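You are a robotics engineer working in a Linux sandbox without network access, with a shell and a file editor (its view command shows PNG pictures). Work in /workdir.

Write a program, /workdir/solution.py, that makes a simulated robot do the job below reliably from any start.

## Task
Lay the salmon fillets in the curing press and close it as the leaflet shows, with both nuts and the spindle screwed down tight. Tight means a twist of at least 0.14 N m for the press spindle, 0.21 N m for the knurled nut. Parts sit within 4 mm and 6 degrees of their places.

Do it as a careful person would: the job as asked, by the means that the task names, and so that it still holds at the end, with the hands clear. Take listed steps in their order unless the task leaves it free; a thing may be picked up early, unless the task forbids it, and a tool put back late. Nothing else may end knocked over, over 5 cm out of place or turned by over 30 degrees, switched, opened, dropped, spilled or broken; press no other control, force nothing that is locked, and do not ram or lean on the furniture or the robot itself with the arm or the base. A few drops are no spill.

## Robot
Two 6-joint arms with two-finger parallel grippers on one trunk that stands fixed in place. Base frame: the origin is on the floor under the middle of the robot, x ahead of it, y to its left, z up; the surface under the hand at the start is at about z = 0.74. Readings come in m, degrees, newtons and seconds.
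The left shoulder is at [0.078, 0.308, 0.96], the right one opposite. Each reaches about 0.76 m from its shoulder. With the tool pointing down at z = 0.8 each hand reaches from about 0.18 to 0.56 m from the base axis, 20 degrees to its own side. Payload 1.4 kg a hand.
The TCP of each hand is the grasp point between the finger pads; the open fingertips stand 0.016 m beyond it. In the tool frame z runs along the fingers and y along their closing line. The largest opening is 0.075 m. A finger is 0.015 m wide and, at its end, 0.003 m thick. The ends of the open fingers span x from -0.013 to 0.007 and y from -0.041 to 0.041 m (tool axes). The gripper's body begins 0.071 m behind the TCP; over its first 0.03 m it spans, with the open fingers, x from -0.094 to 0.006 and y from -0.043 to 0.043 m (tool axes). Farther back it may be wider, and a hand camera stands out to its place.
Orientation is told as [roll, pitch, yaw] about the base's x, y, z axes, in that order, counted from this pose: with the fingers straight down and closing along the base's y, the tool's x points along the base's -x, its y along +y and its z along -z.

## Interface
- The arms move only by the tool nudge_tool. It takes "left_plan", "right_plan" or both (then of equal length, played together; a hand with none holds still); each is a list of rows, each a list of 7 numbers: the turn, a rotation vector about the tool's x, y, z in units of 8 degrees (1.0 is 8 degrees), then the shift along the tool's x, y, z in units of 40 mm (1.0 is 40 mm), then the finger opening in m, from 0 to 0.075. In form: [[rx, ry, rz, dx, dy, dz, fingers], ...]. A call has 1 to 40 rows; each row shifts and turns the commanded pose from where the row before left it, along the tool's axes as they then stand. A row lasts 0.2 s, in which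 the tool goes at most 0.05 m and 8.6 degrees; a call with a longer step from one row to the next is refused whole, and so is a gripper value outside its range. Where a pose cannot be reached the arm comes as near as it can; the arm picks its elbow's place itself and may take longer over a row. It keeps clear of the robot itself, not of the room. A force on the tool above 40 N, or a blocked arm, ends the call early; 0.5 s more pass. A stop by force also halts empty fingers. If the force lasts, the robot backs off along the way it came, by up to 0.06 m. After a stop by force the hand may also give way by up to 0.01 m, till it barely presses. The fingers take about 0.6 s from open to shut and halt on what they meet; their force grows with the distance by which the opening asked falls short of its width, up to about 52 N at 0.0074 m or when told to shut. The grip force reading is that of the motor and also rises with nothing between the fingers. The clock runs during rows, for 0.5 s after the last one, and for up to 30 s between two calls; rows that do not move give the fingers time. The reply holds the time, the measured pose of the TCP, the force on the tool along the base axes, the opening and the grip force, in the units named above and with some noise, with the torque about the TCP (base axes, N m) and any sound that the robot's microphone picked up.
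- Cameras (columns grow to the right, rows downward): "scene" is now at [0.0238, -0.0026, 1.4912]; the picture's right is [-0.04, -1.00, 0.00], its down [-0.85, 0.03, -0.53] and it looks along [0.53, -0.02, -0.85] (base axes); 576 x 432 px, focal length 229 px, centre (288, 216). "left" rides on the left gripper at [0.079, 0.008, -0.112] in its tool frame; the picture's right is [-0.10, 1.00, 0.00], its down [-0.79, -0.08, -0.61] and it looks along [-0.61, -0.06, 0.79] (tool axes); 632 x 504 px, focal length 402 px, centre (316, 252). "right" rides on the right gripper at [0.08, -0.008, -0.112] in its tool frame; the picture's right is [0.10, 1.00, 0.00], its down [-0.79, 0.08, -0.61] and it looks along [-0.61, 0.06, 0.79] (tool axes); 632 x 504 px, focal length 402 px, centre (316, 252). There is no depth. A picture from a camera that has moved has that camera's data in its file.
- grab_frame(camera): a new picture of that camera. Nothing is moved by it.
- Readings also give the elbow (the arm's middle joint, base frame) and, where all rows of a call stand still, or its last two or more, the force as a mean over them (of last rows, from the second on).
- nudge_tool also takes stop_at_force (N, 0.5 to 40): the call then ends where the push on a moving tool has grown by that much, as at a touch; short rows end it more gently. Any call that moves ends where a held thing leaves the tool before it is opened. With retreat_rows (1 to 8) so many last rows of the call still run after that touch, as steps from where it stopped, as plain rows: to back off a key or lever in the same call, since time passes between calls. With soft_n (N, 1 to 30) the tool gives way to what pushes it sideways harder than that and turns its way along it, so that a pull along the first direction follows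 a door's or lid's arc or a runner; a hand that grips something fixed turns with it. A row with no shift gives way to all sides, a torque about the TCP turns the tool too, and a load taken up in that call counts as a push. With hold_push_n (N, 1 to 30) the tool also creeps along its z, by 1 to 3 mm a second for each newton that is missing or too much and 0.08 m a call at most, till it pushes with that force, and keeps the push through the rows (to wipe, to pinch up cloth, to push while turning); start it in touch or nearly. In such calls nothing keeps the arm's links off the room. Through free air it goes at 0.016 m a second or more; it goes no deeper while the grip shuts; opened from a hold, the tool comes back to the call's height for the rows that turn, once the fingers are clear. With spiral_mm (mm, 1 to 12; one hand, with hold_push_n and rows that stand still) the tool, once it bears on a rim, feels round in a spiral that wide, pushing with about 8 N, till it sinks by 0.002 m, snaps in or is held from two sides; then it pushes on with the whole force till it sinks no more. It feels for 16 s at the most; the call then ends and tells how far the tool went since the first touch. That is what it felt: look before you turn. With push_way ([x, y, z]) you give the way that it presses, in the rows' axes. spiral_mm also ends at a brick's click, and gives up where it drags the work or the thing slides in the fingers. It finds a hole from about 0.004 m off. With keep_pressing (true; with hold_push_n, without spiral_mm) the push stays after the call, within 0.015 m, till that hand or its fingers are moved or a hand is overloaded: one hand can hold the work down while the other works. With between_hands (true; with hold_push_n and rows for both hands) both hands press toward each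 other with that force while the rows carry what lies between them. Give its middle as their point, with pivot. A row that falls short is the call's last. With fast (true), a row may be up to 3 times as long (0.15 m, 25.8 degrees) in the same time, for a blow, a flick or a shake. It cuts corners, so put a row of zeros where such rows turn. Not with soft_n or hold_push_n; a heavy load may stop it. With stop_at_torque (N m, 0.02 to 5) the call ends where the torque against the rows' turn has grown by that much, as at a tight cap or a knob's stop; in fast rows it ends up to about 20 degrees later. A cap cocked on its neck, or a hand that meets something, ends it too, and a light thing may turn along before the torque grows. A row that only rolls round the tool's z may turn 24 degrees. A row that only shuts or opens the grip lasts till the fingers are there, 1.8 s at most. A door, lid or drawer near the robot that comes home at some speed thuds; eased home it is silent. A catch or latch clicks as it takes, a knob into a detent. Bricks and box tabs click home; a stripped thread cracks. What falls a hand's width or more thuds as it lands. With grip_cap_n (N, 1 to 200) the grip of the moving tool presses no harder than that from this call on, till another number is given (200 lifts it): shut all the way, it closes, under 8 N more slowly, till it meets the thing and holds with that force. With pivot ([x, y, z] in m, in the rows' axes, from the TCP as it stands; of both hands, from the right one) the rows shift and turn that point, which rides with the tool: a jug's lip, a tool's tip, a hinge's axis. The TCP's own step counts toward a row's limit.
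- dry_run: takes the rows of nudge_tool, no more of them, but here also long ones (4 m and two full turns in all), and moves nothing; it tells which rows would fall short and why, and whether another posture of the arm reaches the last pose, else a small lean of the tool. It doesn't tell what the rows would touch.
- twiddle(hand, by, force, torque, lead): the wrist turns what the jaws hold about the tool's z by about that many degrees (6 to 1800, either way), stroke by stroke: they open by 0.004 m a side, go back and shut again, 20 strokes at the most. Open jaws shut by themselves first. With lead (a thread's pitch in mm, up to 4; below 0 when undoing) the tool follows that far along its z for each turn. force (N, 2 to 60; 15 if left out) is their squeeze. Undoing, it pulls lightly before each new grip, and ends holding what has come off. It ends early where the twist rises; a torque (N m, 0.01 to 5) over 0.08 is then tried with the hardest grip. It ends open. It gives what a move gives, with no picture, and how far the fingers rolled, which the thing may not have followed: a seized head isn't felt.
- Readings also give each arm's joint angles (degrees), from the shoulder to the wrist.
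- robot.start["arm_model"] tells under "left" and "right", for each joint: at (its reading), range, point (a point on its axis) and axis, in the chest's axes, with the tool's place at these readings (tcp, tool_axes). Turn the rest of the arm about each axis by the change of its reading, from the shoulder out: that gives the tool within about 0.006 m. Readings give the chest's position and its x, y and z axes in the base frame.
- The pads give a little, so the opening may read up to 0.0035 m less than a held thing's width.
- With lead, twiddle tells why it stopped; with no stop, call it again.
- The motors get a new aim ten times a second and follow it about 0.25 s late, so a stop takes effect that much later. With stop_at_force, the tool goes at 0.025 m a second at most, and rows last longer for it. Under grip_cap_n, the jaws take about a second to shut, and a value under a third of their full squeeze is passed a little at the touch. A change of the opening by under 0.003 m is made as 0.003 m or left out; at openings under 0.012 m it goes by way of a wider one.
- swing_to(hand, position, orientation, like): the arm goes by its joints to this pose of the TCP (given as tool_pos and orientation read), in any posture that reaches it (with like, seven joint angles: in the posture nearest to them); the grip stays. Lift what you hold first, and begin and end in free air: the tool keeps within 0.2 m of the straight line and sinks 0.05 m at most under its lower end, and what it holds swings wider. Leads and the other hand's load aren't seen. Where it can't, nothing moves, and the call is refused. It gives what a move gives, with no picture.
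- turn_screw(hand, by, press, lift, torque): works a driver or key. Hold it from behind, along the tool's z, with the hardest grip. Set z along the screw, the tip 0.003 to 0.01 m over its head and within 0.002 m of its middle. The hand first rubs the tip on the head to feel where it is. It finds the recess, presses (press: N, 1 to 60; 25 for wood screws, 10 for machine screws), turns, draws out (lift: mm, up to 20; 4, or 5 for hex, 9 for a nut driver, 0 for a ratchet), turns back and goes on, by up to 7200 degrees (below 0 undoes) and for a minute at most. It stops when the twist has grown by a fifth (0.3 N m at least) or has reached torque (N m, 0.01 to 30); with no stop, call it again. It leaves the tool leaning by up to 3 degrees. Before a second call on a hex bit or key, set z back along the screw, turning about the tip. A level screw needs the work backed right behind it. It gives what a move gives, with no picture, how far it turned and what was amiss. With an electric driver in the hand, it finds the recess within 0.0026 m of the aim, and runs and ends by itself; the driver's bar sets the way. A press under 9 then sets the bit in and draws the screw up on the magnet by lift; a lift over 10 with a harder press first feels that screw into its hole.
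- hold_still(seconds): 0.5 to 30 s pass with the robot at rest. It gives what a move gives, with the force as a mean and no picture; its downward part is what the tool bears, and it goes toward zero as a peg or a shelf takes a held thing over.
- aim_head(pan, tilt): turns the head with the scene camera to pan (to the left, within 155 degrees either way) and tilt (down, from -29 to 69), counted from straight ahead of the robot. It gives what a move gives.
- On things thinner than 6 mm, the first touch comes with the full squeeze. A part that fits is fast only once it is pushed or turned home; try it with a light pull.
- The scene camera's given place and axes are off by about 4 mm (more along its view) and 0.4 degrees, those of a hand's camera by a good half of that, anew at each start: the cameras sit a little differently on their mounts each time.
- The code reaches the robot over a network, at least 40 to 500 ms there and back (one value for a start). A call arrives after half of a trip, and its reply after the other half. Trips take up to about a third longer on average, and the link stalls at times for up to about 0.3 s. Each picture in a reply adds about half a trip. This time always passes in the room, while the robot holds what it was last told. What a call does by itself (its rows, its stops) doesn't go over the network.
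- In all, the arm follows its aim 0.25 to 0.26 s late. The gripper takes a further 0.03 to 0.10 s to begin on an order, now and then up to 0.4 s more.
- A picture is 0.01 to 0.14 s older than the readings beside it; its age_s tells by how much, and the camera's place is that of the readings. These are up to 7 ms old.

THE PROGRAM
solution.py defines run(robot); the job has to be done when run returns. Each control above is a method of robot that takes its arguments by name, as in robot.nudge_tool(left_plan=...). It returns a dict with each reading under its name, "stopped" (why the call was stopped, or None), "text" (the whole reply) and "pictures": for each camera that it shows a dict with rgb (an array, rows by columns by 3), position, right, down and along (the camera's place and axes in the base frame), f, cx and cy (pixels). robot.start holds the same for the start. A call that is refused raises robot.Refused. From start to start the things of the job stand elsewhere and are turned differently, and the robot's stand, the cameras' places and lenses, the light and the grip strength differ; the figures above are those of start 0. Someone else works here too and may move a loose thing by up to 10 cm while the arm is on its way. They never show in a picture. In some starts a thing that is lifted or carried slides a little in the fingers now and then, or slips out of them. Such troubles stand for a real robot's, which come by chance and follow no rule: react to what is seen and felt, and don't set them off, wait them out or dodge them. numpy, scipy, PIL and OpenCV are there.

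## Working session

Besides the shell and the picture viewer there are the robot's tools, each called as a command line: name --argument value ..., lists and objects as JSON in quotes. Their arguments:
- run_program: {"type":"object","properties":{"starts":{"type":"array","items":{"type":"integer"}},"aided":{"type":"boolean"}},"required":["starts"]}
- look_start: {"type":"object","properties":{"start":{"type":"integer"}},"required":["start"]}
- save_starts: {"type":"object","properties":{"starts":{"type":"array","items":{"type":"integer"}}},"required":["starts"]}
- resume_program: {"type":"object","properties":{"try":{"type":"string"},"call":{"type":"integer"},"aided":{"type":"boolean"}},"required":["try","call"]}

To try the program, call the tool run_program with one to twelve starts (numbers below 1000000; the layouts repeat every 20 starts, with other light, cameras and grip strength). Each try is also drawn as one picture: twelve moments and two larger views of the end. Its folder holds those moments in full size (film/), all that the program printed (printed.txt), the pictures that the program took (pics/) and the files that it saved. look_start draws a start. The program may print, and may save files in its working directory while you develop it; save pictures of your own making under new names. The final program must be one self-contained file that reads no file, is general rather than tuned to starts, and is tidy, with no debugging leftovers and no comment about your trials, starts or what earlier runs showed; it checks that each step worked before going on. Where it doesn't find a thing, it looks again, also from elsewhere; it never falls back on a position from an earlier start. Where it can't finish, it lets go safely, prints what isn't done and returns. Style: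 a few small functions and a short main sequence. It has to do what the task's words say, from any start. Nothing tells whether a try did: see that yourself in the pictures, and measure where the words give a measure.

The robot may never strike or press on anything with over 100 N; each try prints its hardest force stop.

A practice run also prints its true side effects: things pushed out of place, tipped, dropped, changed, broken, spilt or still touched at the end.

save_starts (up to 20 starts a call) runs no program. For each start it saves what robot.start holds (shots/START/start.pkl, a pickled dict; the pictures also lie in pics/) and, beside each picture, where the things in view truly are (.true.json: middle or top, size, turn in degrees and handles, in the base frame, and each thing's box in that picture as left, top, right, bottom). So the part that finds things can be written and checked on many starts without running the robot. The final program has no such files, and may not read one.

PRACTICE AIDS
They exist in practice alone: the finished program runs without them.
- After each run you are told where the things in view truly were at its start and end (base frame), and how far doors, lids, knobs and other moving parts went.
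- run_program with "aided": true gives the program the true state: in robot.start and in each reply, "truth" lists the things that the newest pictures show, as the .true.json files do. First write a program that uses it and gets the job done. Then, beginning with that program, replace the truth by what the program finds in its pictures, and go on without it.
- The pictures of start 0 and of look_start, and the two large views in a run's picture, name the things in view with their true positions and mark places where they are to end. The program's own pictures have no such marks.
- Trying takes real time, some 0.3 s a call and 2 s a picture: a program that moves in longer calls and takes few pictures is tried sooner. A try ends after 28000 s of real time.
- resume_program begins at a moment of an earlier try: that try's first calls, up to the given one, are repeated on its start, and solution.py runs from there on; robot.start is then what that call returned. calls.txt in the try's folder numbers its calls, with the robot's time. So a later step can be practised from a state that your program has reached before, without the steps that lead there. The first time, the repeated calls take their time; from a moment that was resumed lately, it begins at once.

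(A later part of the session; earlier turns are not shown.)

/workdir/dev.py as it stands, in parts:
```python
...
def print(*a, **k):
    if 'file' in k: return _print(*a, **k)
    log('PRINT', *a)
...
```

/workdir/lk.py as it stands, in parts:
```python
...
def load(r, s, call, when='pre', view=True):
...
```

```bash
cd /workdir && cat src/i_*.py src/m_*.py; cat dev.py x10.py rec.py rp.py lk.py m.sh
```

```text
# ---------------------------------------------------------------- screwing

# A thread's travel and pitch, and the squeeze with which it is turned.
THREADS = {NUT: (.0068, .00125, 28), SPINDLE: (.046, .003, 14)}


def swing(arm, axis, tool, start, end, touch):
    """Swings the hand about a vertical axis."""
    path = [arm.joints(axis @ spin('z', a) @ tool) for a in np.linspace(start, end, 2 + int(abs(end - start) / 4))]
    arm.follow([q for q in path if q is not None] or [arm.q], .03, touch, 2 if touch else 3, 6 if touch else 8)


def start_thread(cell, arm, seat):
    """Sets the load on its thread and turns it in, until it withstands a light pull."""
    thing = arm.load
    for aside in DITHER:
        feel(cell, arm, lambda: seat(0), [0, 0, 0], aside, .004)
        axis = level(thing.pose, thing.pose[2, 3])
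        swing(arm, shift(z=-.002) @ axis, inv(axis) @ arm.tool, 0, -55, True)
        arm.creep(thing.place[:3, 3], [(0, 0, .005)])
        cell.world.unsettle(cell.base, 1, 1)
        check_hold(cell, arm, True)
        if (thing.pose - seat(0))[2, 3] < .0015:
            return arm.creep(thing.place[:3, 3], [(0, 0, -.001)])
    raise Trouble(f'the {thing.kind.name} does not catch its thread')


def widest_sweep(world, arms, thing, axis, travel):
    """The grip that can swing farthest round a screw, now and once that has sunk: the grip and its two end angles."""
    _, site, width, depth = SITES[thing.kind][0]
    best = (0, None)
    for arm, tilt in itertools.product(arms, range(0, 61, 10)):
        space, tool = Space(world, arm, thing), site @ grip_at(depth, tilt, 0)

        def clear(T):
            q = arm.joints(T)
            return strain(q) < 1.5 and space.clearances(q, width + .014).min() > 1.2
        good = [all(clear(shift(.003, 0, z) @ axis @ spin('z', a) @ tool) for z in (.015, -travel)) for a in range(0, 360, 10)]
        runs = [list(run) for ok, run in itertools.groupby(range(-360, 360, 10), lambda a: good[a // 10]) if ok]
        for run in runs:
            if (worth := min(run[-1] - run[0], 200) - tilt / 3) > best[0]:
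                sweep = (run[-1] - run[0]) // (thing.kind.period or 1) * (thing.kind.period or 1)
                best = worth, (Grip(0, arm, site, tool, width, None, width + .014), run[-1], run[-1] - sweep)
    if best[1] is None:
        raise Trouble(f'the {thing.kind.name} cannot be turned')
    return best[1]


def stroke(arm, axis, grip, angles, squeeze, limit):
    """Grips a screw, swings on through the angles until the twist passes the limit, lets go and swings back.
    Gives the twist that was felt last."""
    arm.jaws(0, grip_cap_n=squeeze)
    for a, b in zip(angles, angles[1:]):
        swing(arm, axis, grip.tool, a, b, True)
        felt = (arm.torque + np.cross((arm.tool - axis)[:3, 3], arm.force))[2]
        if felt > limit:
            break
    arm.let_go(grip.opening)
    swing(arm, axis, grip.tool, b, angles[0], False)
    return felt


def tighten(cell, task):
    """Turns a screw down. The squeeze sets the twist at which the pads slip on it,
    so it is tight when it has stopped sinking and that twist is felt."""
    thing, world = task.thing, cell.world
    travel, pitch, squeeze = THREADS[thing.kind]

    def axis():
        return shift(z=(thing.pose - task.goal())[2, 3]) @ task.goal()

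    def height():
        world.belief.widen(thing, spread((0, 0, 1), (0, 0, 10)))
        world.unsettle(cell.base, .5, .5)
        cell.look(arm)
        return (thing.pose - task.goal())[2, 3]
    grip, start, end = widest_sweep(world, cell.arms, thing, axis(), travel)
    arm, limit, firm = grip.arm, 1.2 * task.torque + .09, 0
    approach(cell, arm, thing, inv(thing.pose) @ axis() @ spin('z', start) @ grip.tool, grip.opening)
    z = height()
    for _ in range(round(3 * travel / pitch * 360 / (start - end))):
        arm.trim(axis() @ spin('z', start) @ grip.tool, FINGERTIPS, .0018)
        near = z + travel < 1.5 * pitch
        felt = stroke(arm, axis(), grip, np.linspace(start, end, 4 if near else 2), squeeze, limit)
        before, z = z, height()
        still = near and before - z < .4 * pitch * (start - end) / 360
        firm = firm + (felt > limit) if still else 0
        if firm == 2:
            return rise(arm)
        squeeze *= 1.15 if still and felt < limit else 1
    raise Trouble(f'the {thing.kind.name} does not get tight')


# ---------------------------------------------------------------- the job

class Task:
    """A part's seat on its support (mm), the height over it at which the part enters, and the twist that it needs.
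    A screw's seat is where its thread begins."""

    def __init__(self, kind, support, x, y, z, turn=0, entry=0, torque=0):
        self.kind, self.support, self.seat = kind, support, shift(x / 1000, y / 1000, z / 1000) @ spin('z', turn)
        self.entry, self.hover, self.torque = entry / 1000, max(entry + 15, 30) / 1000, torque
        self.thing, self.tried = None, []

    def goal(self):
        return self.support.pose @ self.seat

    def met_by(self, thing, slack=0.):
        off = inv(self.goal()) @ thing.pose
        height = max(off[2, 3], 0) if self.torque else abs(off[2, 3])
        turn = wrap(heading(off[:3, 0]), 180) * (self.kind.period == 180)
        return norm(off[:2, 3]) < .0025 + slack and height < .0025 + slack and abs(turn) < 4 and lean(off) < 4.5


def leaflet(cell):
    """The leaflet's steps, each with its parts."""
    base, plate = cell.base, cell.stock[STOCK.index(PLATE)]
    return [[Task(DISH, base, 0, 0, 24, entry=6)], [Task(RACK, base, 0, 0, 28, entry=32)],
            [*(Task(FILLET, base, end * 46.5, 0, 36, 90) for end in ENDS), Task(SACHET, base, 0, 0, 36, 90, 22)],
            [Task(kind, base, x, y, 62) for kind, x, y in
             ((CUCUMBER, 46, -23), (LEMON, -46, -23), (LEMON, 46, 23), (CUCUMBER, -46, 23))],
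            [Task(PLATE, base, 0, 0, 72, entry=14)], [Task(CAP, plate, 0, 0, 16, entry=10)],
            [Task(BEAM, base, 0, 0, 128.2, entry=36)],
            [Task(COLLAR, base, end * STUD_X, 0, 148.2, entry=16) for end in ENDS],
            [Task(NUT, base, end * STUD_X, 0, 164, torque=.21) for end in ENDS],
            [Task(SPINDLE, base, 0, 0, 148.2, torque=.14)]]


def advance(cell, thing, task):
    """Puts the thing in its place, or if no grip allows that, somewhere handier."""
    world, pose = cell.world, thing.pose
    if grip := choose(world, thing, pose, placings(world, cell.arms, thing, pose, task)):
        take(cell, thing, grip)
        task.tried.append((grip.arm, grip.final))
        put(cell, grip.arm, task)
    elif grip := choose(world, thing, pose, grips(cell.arms, thing.kind, pose, True)):
        take(cell, thing, grip)
        set_down(cell, grip.arm, task)
    else:
        draw(cell, thing)


def install(cell, task):
    """Works at a part until a look shows it in its place."""
    if task.thing and task.met_by(task.thing, .0012):
        return
    if task.thing:
        cell.world.hand_over(task.thing, None, task.thing.pose, spread(1, 1))
        task.thing = None
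    for attempt in range(14):
        try:
            empty_hands(cell, task)
            thing = cell.locate(task.kind, task.goal()[:3, 3])
            inspect(cell, thing)
            if task.met_by(thing, min(.0002 * attempt, .001)):
                task.thing = thing
                return cell.world.hand_over(thing, cell.base, thing.pose, spread(.5, .5))
            advance(cell, thing, task)
        except Trouble as trouble:
            print(f'{task.kind.name}: {trouble}')
    raise Trouble(f'the {task.kind.name} is not in its place')


# ======================= DEV HARNESS (not part of the final program)
import copyreg, pickle, os, time, traceback, glob, sys, types
np.set_printoptions(precision=1, suppress=True, linewidth=200)
KINDS = {k.name: k for k in list(globals().values()) if isinstance(k, Kind)}
class _Save(pickle.Pickler):
    def persistent_id(s, o):
        if isinstance(o, Kind): return ('kind', o.name)
        if isinstance(o, Spy): return ('robot', 0)
        if isinstance(o, Sight): return ('none', 0)
        if isinstance(o, type) and globals().get(o.__name__) is o and o.__module__ == Kind.__module__: return ('class', o.__name__)
class _Load(pickle.Unpickler):
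    def persistent_load(s, p): return {'kind': lambda n: KINDS[n], 'robot': lambda n: SPY, 'none': lambda n: None, 'class': lambda n: globals()[n]}[p[0]](p[1])
SPY = None
def log(*a):
    with open('log.txt', 'a') as f: print(f'[{SPY.calls:3d} {SPY.time:6.1f}]', *a, file=f)
class Spy:
    def __init__(s, r): s.r, s.calls, s.time, s.start, s.Refused, s.truth, s.reply, s.n = r, 0, r.start.get('time', 0), r.start, r.Refused, None, r.start, 0
    def __getattr__(s, name):
        def call(**kw):
            s.calls += 1
            r = getattr(s.r, name)(**kw); s.time = r.get('time', s.time); s.truth = r.get('truth') if name == 'grab_frame' else s.truth
            if name != 'grab_frame': s.reply = r
            for x in r.get('truth') or []:
                if x['name'] == 'press base':
                    now = (*x['centre'], x['yaw'])
                    if s.__dict__.get('was', now) != now: log('   BASE MOVED', name, now)
                    s.was = now
            with open('calls_full.txt', 'a') as f: print(s.calls, name, {k: (len(v) if k.endswith('plan') else v) for k, v in kw.items()}, '\n   ', r['text'].replace('\n', ' | ')[:1500], file=f)
            extra = [l for l in r['text'].split('\n') if not l.startswith(('time', 'left_', 'right_', 'chest', 'head', 'left joints', 'right joints', 'stops so far'))] if name != 'grab_frame' else []
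            if extra: log('   !', name, ' | '.join(extra)[:300])
            return r
        return call
def short(t): return t.kind.name.replace('press ', '').replace(' slice', '').split()[-1][:6]
def verr(cell, t):
    """error against the truth, relative to the base, mm"""
    T = SPY.truth or []; out = ''
    for x in T:
        if x['name'] == 'press base': cell.tbase = x
    if not hasattr(cell, 'tbase'): return ''
    b = cell.tbase; B = shift(b['centre'][0], b['centre'][1], TABLE) @ spin('z', b['yaw']); E = cell.base.pose
    if (B[:3, 0] @ E[:3, 0]) < 0: B = B @ spin('z', 180)
    c = apply(B @ inv(E) @ t.pose, [0, 0, t.kind.height / 2]); d = [(c - x['centre'], x) for x in T if x['name'] == t.kind.name]
    if not d: return ''
    e, x = min(d, key=lambda a: norm(a[0]))
    return f"err{(e * 1000).round(0)} tilt {lean(t.pose):.0f}/{x['tilt']}"
FOCUS = [None]
_look = Cell.look
def look(cell, arm, sought=None):
    t0 = time.process_time(); r = _look(cell, arm, sought); v = cell.last; SPY.n += 1
    im = cv2.resize(v.rgb[..., ::-1], None, fx=2, fy=2, interpolation=cv2.INTER_CUBIC)
    for t in cell.world.things:
        for u in v.project(apply(t.pose, v.outline(t, cell.world.things)[0])):
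            cv2.circle(im, tuple(int(a) for a in np.round(u * 2 + .5)), 1, (0, 255, 0) if r.get(t, 0) > .55 else (0, 0, 255), -1)
    cv2.imwrite(f'd{SPY.calls:04d}.jpg', im)
    f = arm.load or arm.other.load or sought or FOCUS[0]
    log('look', arm.name[0], f'{time.process_time() - t0:.1f}s', f'w{arm.width * 1000:.1f}', *([short(f), f'{r.get(f, -1):.2f}', verr(cell, f)] if f else []),
        *(['inhand', f.place[:3, 3] * 1000] if f and f.held else []), *(['off', offset(TASK[0], f)] if f and TASK[0] and TASK[0].kind is f.kind and offset(TASK[0], f) else []), '| low:', *[f'{short(t)}{s:.1f}' for t, s in r.items() if s < .55])
    return r
Cell.look = look
_trim = Arm.trim
def trim(arm, goal, points, within):
    m = lambda: f"{arm.miss(goal, points).mean(0) * 1000 * [1, 1, 2]}{norm(arm.miss(goal, points), axis=1).max() * 1000:.1f}"
    c = SPY.calls; a = m(); _trim(arm, goal, points, within)
    if SPY.calls > c: log('trim', a, '->', m(), SPY.calls - c, 'calls')
Arm.trim = trim
_take = take
def take(cell, thing, grip):
    FOCUS[0] = thing; G = inv(grip.site) @ grip.tool
    log('TAKE', short(thing), thing.pose[:3, 3] * 1000, grip.arm.name, 'ROUGH' * (grip.final is None), f'cost {grip.cost:.1f} tilt {np.degrees(np.arctan2(-G[2, 0], -G[2, 2])):.0f} swing {np.degrees(np.arcsin(G[0, 1])):.0f} open {grip.opening * 1000:.0f} at', grip.site[:3, 3] * 1000)
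    return _take(cell, thing, grip)
_creep = Arm.creep
def creep(arm, point, moves):
    a = apply(arm.tool, point); f = arm.force; _creep(arm, point, moves)
    log('creep', np.array(moves[-1]) * 1000, 'went', (apply(arm.tool, point) - a) * 1000, 'F', f, '->', arm.force)
Arm.creep = creep
_follow = Arm.follow
def follow(arm, path, step, touch=False, rest=3, degrees=7, **options):
    g = arm.gain; _follow(arm, path, step, touch, rest, degrees, **options)
    with open('lag.txt', 'a') as f: _print(SPY.calls, arm.name[0], int(touch), rest, f'{g:.2f}', *(path[-1] - arm.q).round(2), *((arm.links(path[-1])[6] - arm.links(arm.q)[6])[:3, 3] * 1000).round(2), *arm.q.round(0), *arm.force, file=f)
Arm.follow = follow
_print = print
def print(*a, **k):
    if 'file' in k: return _print(*a, **k)
    log('PRINT', *a)
_pull = choose_pull
def choose_pull(world, arms, thing):
    FOCUS[0] = thing; t0 = time.process_time(); r = _pull(world, arms, thing)
    log('PULL', short(thing), thing.pose[:3, 3] * 1000, r[0].name, 'catch', r[1][:3, 3] * 1000, 'q', r[0].joints(r[1]), 'legs', *[l[:2] * 1000 for l in r[2]], f'{time.process_time() - t0:.0f}s'); return r
_spot = free_spot
def free_spot(world, arm, task):
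    t0 = time.process_time(); T = _spot(world, arm, task); log('SPOT', T[:3, 3] * 1000, round(heading(T[:3, 2 if lean(T) > 45 else 0])), f'{time.process_time() - t0:.0f}s'); return T
TASK = [None]
def offset(task, thing):
    off = inv(task.goal()) @ thing.pose
    return f'{off[:3, 3] * 1000} turn {wrap(heading(off[:3, 0]), thing.kind.period or 1):.1f} lean {lean(off):.1f}' if norm(off[:3, 3]) < .07 else ''
_met = Task.met_by
def met_by(task, thing, slack=0.):
    r = _met(task, thing, slack); TASK[0] = task
    if offset(task, thing): log('SEATED' if r else 'NOT SEATED', short(thing), offset(task, thing))
    return r
Task.met_by = met_by
def steps(cell, which):
    for i in which:
        if i in cell.done: continue
        layer = cell.layers[i]
        for task in layer * 2:
            was = task.thing
            try: install(cell, task)
            except Trouble as t: log('FAILED', t); raise
            if was is None: snap(cell, f'{i} {task.kind.name}')
        cell.done.add(i)
def begin(robot):
    if SPY.time > 5: return restore()
    cell = Cell(robot); cell.survey(); cell.done = set(); cell.layers = leaflet(cell); snap(cell, 'survey'); return cell
_bv = way_to_view
def way_to_view(world, arm, thing):
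    t0 = time.process_time(); r = _bv(world, arm, thing)
    if not thing.held: FOCUS[0] = thing
    if r is None: log('NO VIEW'); return r
    d = (arm.true_pose(r[-1][0][-1]) @ arm.mount)[:3, 3] - thing.pose[:3, 3]; log('view', arm.name[0], short(thing), f'dist {norm(d):.2f} az {heading(d):.0f} el {np.degrees(np.arcsin(d[2] / norm(d))):.0f} {time.process_time() - t0:.0f}s'); return r
def start_no(): return int(os.getcwd().split('_start')[-1])
def torque(arm): return np.array(SPY.reply[arm.name + '_wrist_torque'])
def jt(arm):
    L = arm.links(arm.q); f = force(arm); return arm.axes(L).T @ np.r_[f, torque(arm) + np.cross(L[6][:3, 3], f)]
def force(arm): return np.array(SPY.reply[arm.name + '_force'])
def snap(cell, tag):
    SPY.hold_still(seconds=.5)
    with open(f'snap_{SPY.time:.1f}.pkl', 'wb') as f: _Save(f).dump((cell, SPY.calls))
    log('SNAP', tag)
def restore():
    """the cell of the snapshot taken at the time at which this try begins"""
    s = os.getcwd().split('_start')[-1]
    files = sorted(glob.glob(f'/workdir/runs/*_start{s}/snap_*.pkl'), key=lambda f: (abs(float(f.split('snap_')[1][:-4]) - SPY.time) // .3, -os.path.getmtime(f)))
    with open(files[0], 'rb') as f: cell, SPY.calls = _Load(f).load()
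    log('RESTORED', files[0]); return cell
def run(robot):
    global SPY
    SPY = Spy(robot)
    try: experiment(SPY)
    except Exception: log(traceback.format_exc()); _print(traceback.format_exc()[-150:])
    log('END cpu', round(time.process_time()))
def tru(name, p):
    T = [x for x in SPY.reply.get('truth') or [] if x['name'] == name]
    if not T: return ''
    x = min(T, key=lambda x: norm(np.array(x['centre']) - p)); return f"TRUE {x['centre']} yaw {x['yaw']} tilt {x['tilt']}"
_swing = swing
def swing(arm, axis, tool, start, end, touch):
    _swing(arm, axis, tool, start, end, touch)
    if touch:
        T = inv(axis @ spin('z', end)) @ arm.tool @ inv(tool); m = arm.torque + np.cross(arm.tool[:3, 3] - axis[:3, 3], arm.force)
        log('swing', round(start), round(end), 'at', T[:3, 3] * 1000, 'az', round(heading(T[:3, 0]), 1), 'F', arm.force, f'Mz {m[2]:.3f} ({arm.torque[2]:.2f})', f'w{arm.width * 1000:.1f}', tru('press spindle', axis[:3, 3]) if FOCUS[0].kind is SPINDLE else '')
_ws = widest_sweep
def widest_sweep(*a):
    g, s, e = r = _ws(*a); log('SWEEP', g.arm.name, s, e, 'tilt', round(180 - lean(g.tool))); return r
_tighten = tighten
def tighten(cell, task):
    TASK[0] = task; FOCUS[0] = task.thing; _tighten(cell, task); snap(cell, 'tight')
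def experiment(robot):
    cell = begin(robot)
    steps(cell, range(9))
    for task in cell.layers[8]: tighten(cell, task)
    steps(cell, [9])
    tighten(cell, cell.layers[9][0])
def record(cell):
    S = cell.stock; car = lambda t: None if t.carrier is None else t.carrier.name if t.held else 'base'
    return dict(cov=cell.world.belief.cov.astype(np.float32), head=(cell.head.error.copy(), cell.head.told, cell.head.white),
                arms=[dict(error=a.error.copy(), mount=a.mount, q=a.q.copy(), width=a.width, white=a.white, opening=a.opening, load=S.index(a.load) if a.load else None) for a in cell.arms],
                things=[(t.place.copy(), car(t), t in cell.world.things) for t in S], rim=cell.world.rim)
_look0 = Cell.look
def look(cell, arm, sought=None):
    pre = record(cell); r = _look0(cell, arm, sought); post = record(cell); del post['cov']
    os.makedirs('rec', exist_ok=True)
    with open(f'rec/{SPY.calls:04d}.pkl', 'wb') as f:
        pickle.dump(dict(pre=pre, post=post, arm=arm.name, sought=cell.stock.index(sought) if sought else None, shares={cell.stock.index(t): s for t, s in r.items()}, truth=SPY.truth), f)
    return r
Cell.look = look
"""replays a recorded try through its own solution.py, writing rec/*.pkl"""
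import sys, os, re, json, glob, numpy as np, cv2 as _cv
RUN = os.path.abspath(sys.argv[1]); OUT = '/tmp/rp/' + os.path.basename(RUN); os.makedirs(OUT, exist_ok=True); os.makedirs(RUN + '/rec', exist_ok=True)
if not os.path.exists(OUT + '/rec'): os.symlink(RUN + '/rec', OUT + '/rec')
exec(compile(open(RUN + '/solution.py').read() + '\n' + open('/workdir/rec.py').read(), 'solution.py', 'exec'))
os.chdir(OUT); open('log.txt', 'w')
L = open(RUN + '/calls_full.txt').read().split('\n'); CALLS = [(a.split()[1], b.strip()) for a, b in zip(L[::2], L[1::2])]
PICS = sorted(glob.glob(RUN + '/pics/*.png'), key=lambda f: int(os.path.basename(f).split('_')[0]))
def pic(f): return dict({k: np.array(v) if isinstance(v, list) else v for k, v in json.load(open(f[:-3] + 'json')).items()}, rgb=_cv.imread(f)[..., ::-1].copy())
class Fake:
    Refused = KeyError
    def __init__(s):
        s.i, s.p = 0, 3; s.start = pickle.load(open(f"/workdir/shots/{RUN.split('_start')[1]}/start.pkl", 'rb'))
    def __getattr__(s, name):
        def call(**k):
            n, text = CALLS[s.i]; s.i += 1
            if n != name: raise SystemExit(f'diverged at {s.i}: {name} for {n}')
            if name == 'grab_frame':
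                f = PICS[s.p]; s.p += 1; assert k['camera'] in f; return dict(pictures={k['camera']: pic(f)}, text='')
            r = dict(text=text, stopped=None)
            for part in text.split(' | '):
                if part.startswith('stopped in'): r['stopped'] = part
                try: r[part.split(': ')[0]] = json.loads(part.split(': ')[1])
                except Exception: pass
            return r
        return call
cv2.imwrite = lambda *a: 0
run(Fake())
"""loads a recorded look into a cell of the current source"""
from lib import *
class _R:
    def __init__(s): s.start = pickle.load(open('/workdir/shots/0/start.pkl', 'rb'))
_CELL = Cell(_R()); _C = {}
def picfile(run, call):
    if run not in _C:
        calls = [int(l.split()[0]) for l in open(run + '/calls_full.txt') if l[0].isdigit() and l.split()[1] == 'grab_frame']
        fs = sorted(glob.glob(run + '/pics/*.png'), key=lambda f: int(os.path.basename(f).split('_')[0]))
        _C[run] = dict(zip(calls[::-1], fs[::-1]))
    return _C[run][call]
def rundir(r, s): return f'/workdir/runs/{r:03d}_start{s}'
def looks(r, s): return sorted(int(os.path.basename(f)[:4]) for f in glob.glob(rundir(r, s) + '/rec/*.pkl'))
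def recd(r, s, call): return pickle.load(open(f'{rundir(r, s)}/rec/{call:04d}.pkl', 'rb'))
def load(r, s, call, when='pre', view=True):
    R = recd(r, s, call); st = R[when]; cell = _CELL; w = cell.world
    w.belief.cov = R['pre']['cov'].astype(float); cell.head.error, cell.head.told, cell.head.white = st['head']; w.rim = st['rim']
    for a, d in zip(cell.arms, st['arms']):
        a.__dict__.update(d); a.error = a.error.copy(); a.load = None if d['load'] is None else cell.stock[d['load']]
    car = {None: None, 'left': cell.arms[0], 'right': cell.arms[1], 'base': cell.base}
    for t, (p, c, _) in zip(cell.stock, st['things']): t.place, t.carrier = p.copy(), car[c]
    w.things = [t for t, x in zip(cell.stock, st['things']) if x[2]]
    arm = car[R['arm']]
    if not view: return cell, arm, None, R
    f = picfile(rundir(r, s), call)
    v = View(dict({k: np.array(v) if isinstance(v, list) else v for k, v in json.load(open(f[:-3] + 'json')).items()}, rgb=cv2.imread(f)[..., ::-1].copy()), arm)
    arm.mask_hand(v); arm.other.mask_hand(v)
    return cell, arm, v, R
def crop(v, things, t, S=4, pad=25, dots=True):
    im = overlay(v, things, S, only=[t]) if dots else cv2.resize(v.rgb[..., ::-1], None, fx=S, fy=S, interpolation=cv2.INTER_CUBIC)
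    u = v.project(apply(t.pose, t.kind.skin)); a = np.clip(u.min(0) - pad, 0, [632, 504]).astype(int) * S; b = np.clip(u.max(0) + pad, 0, [632, 504]).astype(int) * S
    return im[a[1]:b[1], a[0]:b[0]]
#!/bin/bash
# m.sh cols scale run:n ...
python3 - "$@" <<'P'
import sys; sys.path.insert(0,'/workdir')
from mont import mont
import cv2,glob
ims=[]
for a in sys.argv[3:]:
    p=a.split(':'); f=glob.glob(f'/workdir/runs/{int(p[0]):03d}_start{p[1]}/d{int(p[2]):04d}.jpg')[0]; im=cv2.imread(f)
    if len(p)>3:
        x,y,w,h=map(int,p[3].split(',')); im=im[y:y+h,x:x+w]
    im=cv2.resize(im,None,fx=float(sys.argv[2]),fy=float(sys.argv[2]),interpolation=cv2.INTER_AREA)
    cv2.putText(im,':'.join(p[1:3]),(4,16),0,.55,(0,255,255),1); ims.append(im)
mont(ims,cols=int(sys.argv[1]))
P
```

```bash
cd /workdir && for s in 0 1 5 3; do echo == $s; grep -E "SNAP|FAILED|END" runs/024_start$s/log.txt | tail -8; done; grep -n "SNAP tight" runs/024_start3/log.txt; awk '/SNAP tight/{c++} c>=2' runs/024_start3/log.txt | cut -c1-190 | head -130
```

```text
== 0
[481  847.9] SNAP 5 thrust cap
[548  965.2] SNAP 6 press beam
[604 1046.3] SNAP 7 collar
[638 1103.3] SNAP 7 collar
[674 1165.3] SNAP 8 knurled nut
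[710 1229.5] SNAP 8 knurled nut
[806 1464.8] SNAP tight
[881 1667.7] END cpu 227
== 1
[903 1837.6] SNAP 5 thrust cap
[993 1992.3] SNAP 6 press beam
[1038 2068.9] SNAP 7 collar
[1074 2134.3] SNAP 7 collar
[1108 2201.7] SNAP 8 knurled nut
[1150 2279.1] SNAP 8 knurled nut
[1249 2537.1] SNAP tight
[1316 2733.1] END cpu 978
== 5
[531  923.9] SNAP 5 thrust cap
[601 1045.1] SNAP 6 press beam
[640 1104.3] SNAP 7 collar
[679 1163.8] SNAP 7 collar
[716 1225.2] SNAP 8 knurled nut
[764 1304.0] SNAP 8 knurled nut
[898 1583.7] SNAP tight
[960 1757.8] END cpu 235
== 3
[693 1218.7] SNAP 7 collar
[731 1283.0] SNAP 7 collar
[774 1357.0] SNAP 8 knurled nut
[811 1424.6] SNAP 8 knurled nut
[944 1727.2] SNAP tight
[1120 2110.3] SNAP tight
[1199 2282.2] SNAP 9 press spindle
[1474 2874.3] END cpu 297
589:[944 1727.2] SNAP tight
669:[1120 2110.3] SNAP tight
[1120 2110.3] SNAP tight
[1121 2114.2] view r spindl dist 0.26 az -149 el 40 2s
[1123 2120.1] look r 0.2s w75.1 spindl 0.56 err[-4.  2.  0.] tilt 77/74 | low:
[1123 2120.1] TAKE spindl [ 612.  -399.6  748.1] right ROUGH cost 2.0 tilt 38 swing -15 open 72 at [-0.5  0.2 67.8]
[1125 2125.0] look r 3.1s w72.2 spindl 0.40 err[-4.  2.  0.] tilt 77/74 | low: spindl0.4
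[1125 2125.0] PRINT press spindle: the press spindle is not where it was
[1127 2132.4] view r spindl dist 0.28 az -120 el 44 2s
[1129 2140.9] look r 0.3s w75.1 spindl 0.67 err[-1.  4. -1.] tilt 75/74 | low:
[1129 2140.9] TAKE spindl [ 618.1 -398.3  746.3] right ROUGH cost 4.4 tilt 45 swing -15 open 72 at [-0.3 -0.1 67.8]
[1132 2148.7] look r 0.2s w72.2 spindl 0.76 err[-5.  0.  1.] tilt 73/74 | low:
[1133 2150.8] trim [-4.6 -4.6  6.7]8.5 -> [1.4 0.2 1.1]2.9 1 calls
[1133 2150.8] PRINT press spindle: the right arm cannot reach that far
[1133 2150.8] view r spindl dist 0.28 az -120 el 44 2s
[1136 2160.1] look r 0.2s w75.1 spindl 0.77 err[-3. -2.  1.] tilt 73/74 | low:
[1136 2160.1] TAKE spindl [ 618.7 -403.8  746.4] right ROUGH cost 4.4 tilt -30 swing -15 open 63 at [ 1.5  0.7 67.2]
[1138 2163.9] look r 0.2s w62.2 spindl 0.65 err[-4. -1.  1.] tilt 74/74 | low:
[1139 2166.0] trim [-5.4 -1.   0.4]5.6 -> [ 1.  -0.1  0.8]1.1 1 calls
[1141 2168.3] look r 0.2s w62.2 spindl 0.77 err[-4. -1.  1.] tilt 74/74 | low:
[1145 2175.1] trim [-2.2 -0.9 -7.2]4.5 -> [-4.7  0.1 -5. ]5.7 4 calls
[1148 2179.5] look r 0.4s w47.0 spindl 0.67 err[-4. -1.  5.] tilt 75/74 inhand [-73.   -9.3  -8.5] | low:
[1148 2179.5] SPOT [366.4 -13.3 745.8] -65 2s
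[1152 2190.5] look r 0.4s w47.0 spindl 0.66 err[1. 1. 3.] tilt 75/74 inhand [-72.   -9.2 -10.2] | low:
[1156 2197.9] view r spindl dist 0.28 az -73 el 43 2s
[1158 2203.0] look r 0.4s w74.7 spindl 0.71 err[-0.  1.  0.] tilt 76/74 | low: fillet0.5
[1158 2203.0] TAKE spindl [366.4 -11.9 747. ] left  cost 0.1 tilt 10 swing -0 open 66 at [-0.3  0.  67.7]
[1162 2217.2] look l 0.3s w65.9 spindl 0.70 err[-1.  1. -0.] tilt 76/74 | low: fillet0.4
[1163 2219.4] trim [-2.   2.3 -2. ]3.5 -> [-0.9  0.6 -2.1]1.7 1 calls
[1165 2221.8] look l 0.2s w65.9 spindl 0.66 err[-1.  1. -0.] tilt 76/74 | low:
[1168 2226.7] look l 0.6s w47.0 spindl 0.81 err[-1.  0.  1.] tilt 75/74 inhand [66.3 -0.3 13.6] | low: rack0.5 fillet0.4
[1172 2235.3] look l 0.3s w47.0 spindl 0.75 err[ 1. -2. -0.] tilt 0/0 inhand [66.3 -0.3 14.2] off [ 2.8 -0.2 25.7] turn 0.5 lean 0.3 | low:
[1172 2235.3] view r spindl dist 0.40 az -134 el 38 1s
[1174 2240.8] look l 0.4s w47.0 spindl 0.77 err[ 1. -2. -0.] tilt 0/0 inhand [66.2 -0.4 14.6] off [ 2.5 -0.7 25.8] turn 0.6 lean 0.4 | low:
[1175 2240.8] look r 0.4s w74.7 spindl 0.70 err[-0. -1. -0.] tilt 1/0 inhand [66.5 -0.2 12.9] off [ 4.7  1.4 25.8] turn 0.8 lean 1.0 | low:
[1176 2243.8] trim [ 2.1 -4.5  4.2]5.6 -> [ 0.6 -0.   2.3]1.4 1 calls
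[1177 2243.8] look l 0.3s w47.0 spindl 0.76 err[ 1. -1. -0.] tilt 0/0 inhand [66.4 -0.3 13.9] off [-0.7  0.  27.7] turn 0.6 lean 0.3 | low:
[1178 2243.8] look r 0.4s w74.7 spindl 0.75 err[ 1. -0.  0.] tilt 1/0 inhand [66.4 -0.2 13.1] off [ 0.   0.8 27.8] turn 0.7 lean 0.6 | low:
[1180 2247.7] look l 0.4s w47.0 spindl 0.71 err[ 1.  0. -1.] tilt 0/0 inhand [66.3 -0.2 14. ] off [0.2 0.9 2.1] turn -0.2 lean 0.2 | low:
[1181 2247.7] look r 0.3s w74.7 spindl 0.82 err[ 1. -0. -1.] tilt 1/0 inhand [66.2 -0.2 14.9] off [-0.4  0.1  2. ] turn -0.1 lean 1.1 | low:
[1182 2250.7] trim [0.1 0.4 3. ]1.7 -> [ 0.  -0.5 -0.1]0.6 1 calls
[1183 2253.0] creep [ 0.  -0.5 -9.1] went [  0.7  -0.8 -10.6] F [ 3.6 -2.6 -2.7] -> [-2.1  0.8  2.4]
[1184 2253.0] look l 0.4s w47.0 spindl 0.76 err[ 1.  0. -1.] tilt 1/0 inhand [66.2 -0.3 15.1] off [-0.1 -0.8 -5.1] turn 0.1 lean 0.8 | low:
[1185 2253.0] look r 0.3s w74.7 spindl 0.67 err[ 2.  0. -1.] tilt 1/0 inhand [66.1 -0.3 15.5] off [-0.2 -1.3 -5. ] turn 0.0 lean 1.3 | low:
[1186 2257.5]    BASE MOVED nudge_tool (0.527, 0.052, 0.822, -91.0)
[1186 2257.5] swing 0 -55 at [-1.5 13.8 -1.4] az 5.5 F [-4.8 -1.1  0.3] Mz 1.295 (1.25) w47.0 TRUE [0.527, 0.052, 0.917] yaw -11.0 tilt 1
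[1187 2259.2] creep [0. 0. 5.] went [0.7 0.2 2.1] F [-4.8 -1.1  0.3] -> [ 4.5 -0.6 -4. ]
[1188 2259.2] look l 0.1s w47.0 spindl -1.00 err[16.  3.  1.] tilt 1/1 inhand [66.1 -0.3 15.5] off [  3.1 -15.9  -6. ] turn 11.3 lean 1.1 | low:
[1189 2259.2] look r 0.5s w74.7 spindl 0.90 err[-2. -2.  1.] tilt 1/1 inhand [66.2 -0.4 14.6] off [-2.4  2.4 -5.8] turn 20.6 lean 0.7 | low: beam0.3
[1190 2262.1] creep [ 0.  0. -1.] went [-0.2 -0.5 -1.3] F [ 4.5 -0.6 -4. ] -> [0.4 0.  1.5]
[1194 2270.8] view l spindl dist 0.27 az 177 el 36 3s
[1198 2280.2] look l 0.4s w75.1 spindl 0.61 err[-3. -1. 13.] tilt 0/0 off [-0.7  3.  -7.2] turn 20.9 lean 0.2 | low: fillet0.4
[1198 2280.2] SEATED spindl [-0.7  3.  -7.2] turn 20.9 lean 0.2
[1199 2282.2] SNAP 9 press spindle
[1199 2282.2] SEATED spindl [-0.7  3.  -7.2] turn 20.9 lean 0.2
[1199 2282.2] SWEEP left -60 -120 tilt 40
[1201 2284.9] look l 0.2s w58.1 spindl 0.55 err[-3. -1. 13.] tilt 0/0 off [-0.7  3.  -7.2] turn 20.9 lean 0.2 | low: spindl0.5
[1203 2287.8] look l 0.3s w58.1 spindl 0.60 err[-3. -1. 13.] tilt 0/0 off [-1.1  2.7 -7.5] turn 20.9 lean 0.2 | low: rack0.3
[1206 2293.0] trim [ 1.9 -0.9  0.9]2.3 -> [ 1.2 -1.   2.1]1.9 3 calls
[1207 2293.0] look l 0.3s w58.1 spindl 0.55 err[-3. -1. 13.] tilt 0/0 off [-1.2  2.7 -7.2] turn 21.3 lean 0.2 | low: rack0.3
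[1208 2295.2] trim [1.6 0.2 3. ]2.4 -> [-0.7 -0.2 -1.5]1.1 1 calls
[1210 2303.1] swing -60 -120 at [1.2 2.1 2.6] az 0.5 F [ 2.1 -0.7 -0.1] Mz 0.065 (0.07) w0.0 TRUE [0.527, 0.052, 0.905] yaw -11.0 tilt 0
[1214 2308.7] look l 0.3s w57.7 spindl 0.65 err[-3. -1. 13.] tilt 0/0 off [-1.5  2.5 -7. ] turn 20.6 lean 0.1 | low:
[1215 2310.9] trim [ 0.9 -1.6 -1.9]2.2 -> [-0.1  0.9 -0.4]1.2 1 calls
[1217 2318.8] swing -60 -120 at [1.9 1.7 1.9] az 0.1 F [ 4.2 -2.   3.3] Mz 0.033 (0.04) w0.0 TRUE [0.527, 0.052, 0.905] yaw -11.0 tilt 0
[1221 2324.4] look l 0.3s w58.5 spindl 0.60 err[-3. -1. 13.] tilt 0/0 off [-1.6  2.5 -7. ] turn 20.7 lean 0.1 | low: rack0.4
[1223 2333.0] swing -60 -120 at [3.6 3.1 1.9] az 0.4 F [ 3.2 -1.   2.7] Mz 0.001 (0.01) w0.0 TRUE [0.527, 0.052, 0.905] yaw -10.0 tilt 0
[1227 2338.6] look l 0.3s w57.7 spindl 0.63 err[-2. -2. 13.] tilt 0/0 off [-1.7  2.5 -7.1] turn 20.7 lean 0.1 | low: rack0.4
[1229 2344.6] swing -60 -120 at [-0.1 -0.8 -3.3] az 0.5 F [-1.3  0.6  0.5] Mz 0.090 (0.09) w47.0 TRUE [0.527, 0.052, 0.904] yaw -70.0 tilt 0
[1233 2350.0] look l 0.3s w58.1 spindl 0.60 err[-3. -2. 14.] tilt 0/0 off [-1.8  2.4 -7.6] turn 21.0 lean 0.2 | low: rack0.3
[1235 2355.9] swing -60 -120 at [-0.2 -0.8 -2.4] az 0.5 F [-2.6  1.7 -0.7] Mz 0.107 (0.11) w46.2 TRUE [0.527, 0.052, 0.904] yaw -130.0 tilt 0
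[1239 2361.3] look l 0.3s w58.5 spindl 0.54 err[-2. -2. 14.] tilt 0/0 off [-1.8  2.4 -7.6] turn 21.0 lean 0.1 | low: spindl0.5 rack0.3
[1241 2369.8] swing -60 -120 at [2.5 1.6 1.2] az 0.2 F [ 3.3 -2.1  4.1] Mz 0.027 (0.03) w0.0 TRUE [0.527, 0.052, 0.904] yaw -130.0 tilt 0
[1245 2375.5] look l 0.3s w58.5 spindl 0.59 err[-3. -2. 13.] tilt 0/0 off [-1.8  2.4 -8.2] turn 20.9 lean 0.1 | low: rack0.3
[1246 2377.7] trim [ 1.5 -0.7  2.2]2.0 -> [-0.1  0.5  0.4]0.6 1 calls
[1248 2385.7] swing -60 -120 at [3.2 2.6 1.9] az 0.3 F [ 3.5 -1.5  3.1] Mz 0.073 (0.08) w0.0 TRUE [0.527, 0.052, 0.904] yaw -130.0 tilt 0
[1252 2391.4] look l 0.3s w57.7 spindl 0.60 err[-3. -2. 13.] tilt 0/0 off [-1.8  2.4 -8.2] turn 20.7 lean 0.2 | low: rack0.3
[1254 2397.3] swing -60 -120 at [-0.7 -0.5 -1.6] az 0.4 F [ 1.4 -1.  -1. ] Mz 0.082 (0.08) w46.2 TRUE [0.527, 0.052, 0.903] yaw 171.0 tilt 0
[1258 2402.7] look l 0.3s w58.5 spindl 0.65 err[-3. -2. 13.] tilt 0/0 off [-1.9  2.4 -8.9] turn 20.7 lean 0.2 | low: rack0.3
[1260 2411.4] swing -60 -120 at [2.8 0.  2.4] az 0.3 F [ 2.8 -0.5  0.5] Mz 0.087 (0.09) w0.0 TRUE [0.527, 0.052, 0.903] yaw 171.0 tilt 0
[1264 2417.1] look l 0.3s w58.5 spindl 0.57 err[-3. -2. 13.] tilt 0/0 off [-2.   2.4 -8.8] turn 22.1 lean 0.2 | low: rack0.4
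[1265 2419.3] trim [-1.4  0.7 -2.7]2.3 -> [-1.4  0.5 -1.6]1.8 1 calls
[1267 2427.2] swing -60 -120 at [4.  3.6 1.6] az 0.6 F [ 3.1 -2.2  4.1] Mz 0.063 (0.07) w0.0 TRUE [0.527, 0.052, 0.903] yaw 170.0 tilt 0
[1271 2433.0] look l 0.3s w58.5 spindl 0.61 err[-3. -2. 13.] tilt 0/0 off [-2.   2.4 -8.9] turn 20.4 lean 0.2 | low: rack0.2
[1272 2435.1] trim [ 1.8 -0.9  1.9]2.3 -> [ 0.8 -0.5  1.1]1.1 1 calls
[1274 2440.4] swing -60 -120 at [-1.  -0.6 -2.1] az 0.3 F [ 0.2 -1.2 -1.8] Mz 0.116 (0.11) w47.0 TRUE [0.527, 0.052, 0.902] yaw 110.0 tilt 0
[1278 2445.8] look l 0.3s w58.1 spindl 0.62 err[-3. -2. 14.] tilt 0/0 off [-2.   2.4 -9.4] turn 20.8 lean 0.3 | low: rack0.3
[1279 2448.0] trim [-1.4  1.  -1.7]2.1 -> [ 0.3 -1.3  1.8]1.7 1 calls
[1281 2453.3] swing -60 -120 at [ 0.  -0.3 -1.8] az 0.4 F [-2.5  1.2  0.1] Mz 0.050 (0.05) w46.2 TRUE [0.527, 0.052, 0.902] yaw 50.0 tilt 0
[1285 2458.8] look l 0.3s w58.5 spindl 0.58 err[-3. -2. 13.] tilt 0/0 off [-2.1  2.4 -9.9] turn 20.7 lean 0.3 | low: rack0.3
[1287 2467.4] swing -60 -120 at [2.9 1.  1.8] az 0.2 F [ 0.6 -0.5  0.9] Mz 0.040 (0.04) w0.0 TRUE [0.527, 0.052, 0.902] yaw 50.0 tilt 0
[1291 2473.1] look l 0.3s w57.7 spindl 0.59 err[-3. -2. 13.] tilt 0/0 off [ -2.1   2.4 -10.1] turn 20.9 lean 0.3 | low: rack0.3
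[1293 2479.1] swing -60 -120 at [-0.2 -0.7 -1.8] az 0.4 F [ 4.8 -2.8  1. ] Mz 0.133 (0.13) w46.2 TRUE [0.527, 0.052, 0.901] yaw -9.0 tilt 0
[1297 2484.6] look l 0.3s w58.5 spindl 0.62 err[-3. -2. 13.] tilt 0/0 off [ -2.1   2.4 -10.8] turn 20.5 lean 0.3 | low: rack0.2
[1299 2490.5] swing -60 -120 at [-1.5 -0.4 -2.4] az 0.5 F [ 5.7 -2.6  2. ] Mz 0.088 (0.09) w47.0 TRUE [0.527, 0.052, 0.9] yaw -69.0 tilt 0
[1303 2496.2] look l 0.3s w58.1 spindl 0.60 err[-3. -2. 14.] tilt 0/0 off [ -2.2   2.4 -11.2] turn 20.8 lean 0.3 | low: rack0.2
[1305 2502.1] swing -60 -120 at [-0.4 -0.6 -1.4] az 0.5 F [ 4.  -1.6  0.2] Mz 0.078 (0.08) w46.2 TRUE [0.527, 0.052, 0.9] yaw -129.0 tilt 0
[1309 2507.5] look l 0.4s w58.5 spindl 0.62 err[-3. -2. 13.] tilt 0/0 off [ -2.2   2.3 -12. ] turn 21.4 lean 0.4 | low: rack0.2
[1311 2513.5] swing -60 -120 at [-1.8 -0.2 -2. ] az 0.6 F [ 2.7 -1.5  0.8] Mz 0.070 (0.07) w46.2 TRUE [0.527, 0.052, 0.899] yaw 172.0 tilt 0
[1315 2518.8] look l 0.3s w58.5 spindl 0.65 err[-3. -2. 14.] tilt 0/0 off [ -2.2   2.3 -12.7] turn 21.7 lean 0.4 | low: rack0.2
[1317 2522.5] trim [ 1.3 -0.7  2.4]2.0 -> [-0.4  0.4 -0.2]0.7 2 calls
[1319 2530.4] swing -60 -120 at [2.  1.5 1.8] az 0.2 F [ 4.5 -2.5  2.7] Mz 0.054 (0.06) w0.0 TRUE [0.527, 0.052, 0.899] yaw 172.0 tilt 0
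[1323 2536.1] look l 0.3s w57.7 spindl 0.63 err[-3. -2. 13.] tilt 0/0 off [ -2.2   2.3 -12.8] turn 22.6 lean 0.4 | low: rack0.3
[1325 2544.7] swing -60 -120 at [3.5 1.3 2.7] az 0.2 F [ 5.4 -3.   1.8] Mz 0.044 (0.05) w0.0 TRUE [0.527, 0.052, 0.899] yaw 171.0 tilt 0
[1329 2550.3] look l 0.3s w58.1 spindl 0.54 err[-3. -2. 13.] tilt 0/0 off [ -2.2   2.3 -12.8] turn 22.6 lean 0.4 | low: spindl0.5 rack0.3
[1331 2559.0] swing -60 -120 at [3.9 0.5 2.9] az -0.0 F [ 4.9 -3.4  1.2] Mz 0.071 (0.07) w0.0 TRUE [0.527, 0.052, 0.899] yaw 171.0 tilt 0
[1335 2564.9] look l 0.3s w57.3 spindl 0.51 err[-3. -2. 13.] tilt 0/0 off [ -2.2   2.3 -12.8] turn 22.6 lean 0.4 | low: spindl0.5 rack0.4
[1338 2570.2] trim [-1.3  1.2 -4.1]2.9 -> [-1.   0.4 -3.4]2.2 3 calls
[1340 2578.1] swing -60 -120 at [2.8 0.5 2.7] az 0.1 F [ 4.3 -1.8  1.4] Mz 0.056 (0.06) w0.0 TRUE [0.527, 0.052, 0.899] yaw 171.0 tilt 0
[1344 2583.7] look l 0.4s w58.1 spindl 0.52 err[-3. -2. 13.] tilt 0/0 off [ -2.2   2.3 -12.8] turn 22.6 lean 0.4 | low: spindl0.5 rack0.3
[1346 2592.4] swing -60 -120 at [3.2 1.4 2.3] az 0.2 F [ 4.2 -2.1  2.2] Mz 0.045 (0.05) w0.0 TRUE [0.527, 0.052, 0.899] yaw 171.0 tilt 0
[1350 2598.1] look l 0.4s w58.1 spindl 0.54 err[-3. -2. 13.] tilt 0/0 off [ -2.2   2.3 -12.8] turn 22.6 lean 0.4 | low: spindl0.5 rack0.3
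[1352 2606.7] swing -60 -120 at [3.3 0.7 2.4] az -0.1 F [ 1.2 -0.9  0.4] Mz 0.040 (0.04) w0.0 TRUE [0.527, 0.052, 0.899] yaw 170.0 tilt 0
[1356 2612.3] look l 0.4s w58.1 spindl 0.55 err[-3. -2. 14.] tilt 0/0 off [ -2.2   2.3 -12.6] turn 20.1 lean 0.4 | low: rack0.3
[1358 2620.9] swing -60 -120 at [5.2 1.1 2.9] az 0.1 F [-3.5  1.3 -2.6] Mz 0.053 (0.05) w0.0 TRUE [0.527, 0.052, 0.899] yaw 170.0 tilt 0
[1362 2626.6] look l 0.3s w58.5 spindl 0.55 err[-3. -2. 13.] tilt 0/0 off [ -2.2   2.3 -12.8] turn 20.6 lean 0.4 | low: rack0.3
[1364 2635.1] swing -60 -120 at [3.6 0.9 2. ] az 0.1 F [ 0.  -0.3  0.7] Mz 0.071 (0.07) w0.0 TRUE [0.527, 0.052, 0.899] yaw 168.0 tilt 0
[1368 2640.8] look l 0.4s w58.1 spindl 0.61 err[-3. -2. 13.] tilt 0/0 off [ -2.3   2.3 -12.8] turn 19.3 lean 0.4 | low: rack0.2
[1370 2649.4] swing -60 -120 at [2.8 0.8 2.3] az 0.0 F [ 2.5 -2.1  0.6] Mz 0.051 (0.05) w0.0 TRUE [0.527, 0.052, 0.899] yaw 168.0 tilt 0
[1374 2655.1] look l 0.3s w58.5 spindl 0.56 err[-3. -2. 13.] tilt 0/0 off [ -2.3   2.3 -12.7] turn 19.1 lean 0.4 | low: rack0.2
[1376 2663.8] swing -60 -120 at [2.9 3.2 1.6] az 0.0 F [ 3.1 -1.4  4.3] Mz 0.052 (0.06) w0.0 TRUE [0.527, 0.052, 0.899] yaw 169.0 tilt 0
[1380 2669.5] look l 0.4s w58.1 spindl 0.62 err[-3. -2. 13.] tilt 0/0 off [ -2.3   2.3 -12.9] turn 20.7 lean 0.4 | low: rack0.2
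[1381 2671.8] trim [ 1.6 -0.6  1.4]1.9 -> [-0.7  0.8 -0.9]1.2 1 calls
[1383 2679.7] swing -60 -120 at [3.7 2.5 2.3] az 0.0 F [-3.9  1.3 -1. ] Mz 0.090 (0.08) w0.0 TRUE [0.527, 0.052, 0.899] yaw 170.0 tilt 0
[1387 2685.4] look l 0.3s w57.7 spindl 0.66 err[-3. -2. 13.] tilt 0/0 off [ -2.3   2.3 -12.9] turn 20.8 lean 0.4 | low: rack0.2
[1390 2690.7] trim [ 1.8 -0.3  1.1]2.0 -> [-0.9  0.7 -0.6]1.2 3 calls
[1392 2698.6] swing -60 -120 at [3.6 0.9 3.7] az 0.1 F [ 6.2 -4.4  2.1] Mz 0.049 (0.05) w0.0 TRUE [0.527, 0.052, 0.899] yaw 170.0 tilt 0
[1396 2704.3] look l 0.3s w57.7 spindl 0.46 err[-3. -2. 13.] tilt 0/0 off [ -2.3   2.3 -12.9] turn 20.8 lean 0.4 | low: spindl0.5 rack0.4
[1397 2706.5] trim [-1.2  1.  -4.8]3.0 -> [ 0.4  0.9 -1.3]1.2 1 calls
[1399 2714.4] swing -60 -120 at [2.5 0.1 2.7] az -0.0 F [-2.1  1.2 -2.8] Mz 0.049 (0.05) w0.0 TRUE [0.527, 0.052, 0.899] yaw 170.0 tilt 0
[1403 2720.1] look l 0.4s w57.7 spindl 0.53 err[-3. -2. 13.] tilt 0/0 off [ -2.3   2.3 -12.9] turn 20.8 lean 0.4 | low: spindl0.5 rack0.4
[1404 2722.4] trim [-1.5  2.2 -4.1]3.5 -> [ 0.1 -1.1  1.6]1.5 1 calls
```

```bash
cd /workdir && cat /tmp/rp1.txt /tmp/rp2.txt; ls runs/024_start*/rec | wc -l; ps aux | grep rp.py | head -5; python3 -c "
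import json
for x in json.load(open('shots/3/pics/000_scene.true.json')): print(x)" 2>/dev/null | head -40; ls shots/3 shots/3/pics
```

```text
154
agent     8388  0.0  0.0   4320  2652 ?        S    11:17   0:00 grep rp.py
time_s
things
shots/3:
pics
start.pkl

shots/3/pics:
000_left.json
000_left.png
000_left.true.json
000_right.json
000_right.png
000_right.true.json
000_scene.json
000_scene.png
000_scene.true.json
```

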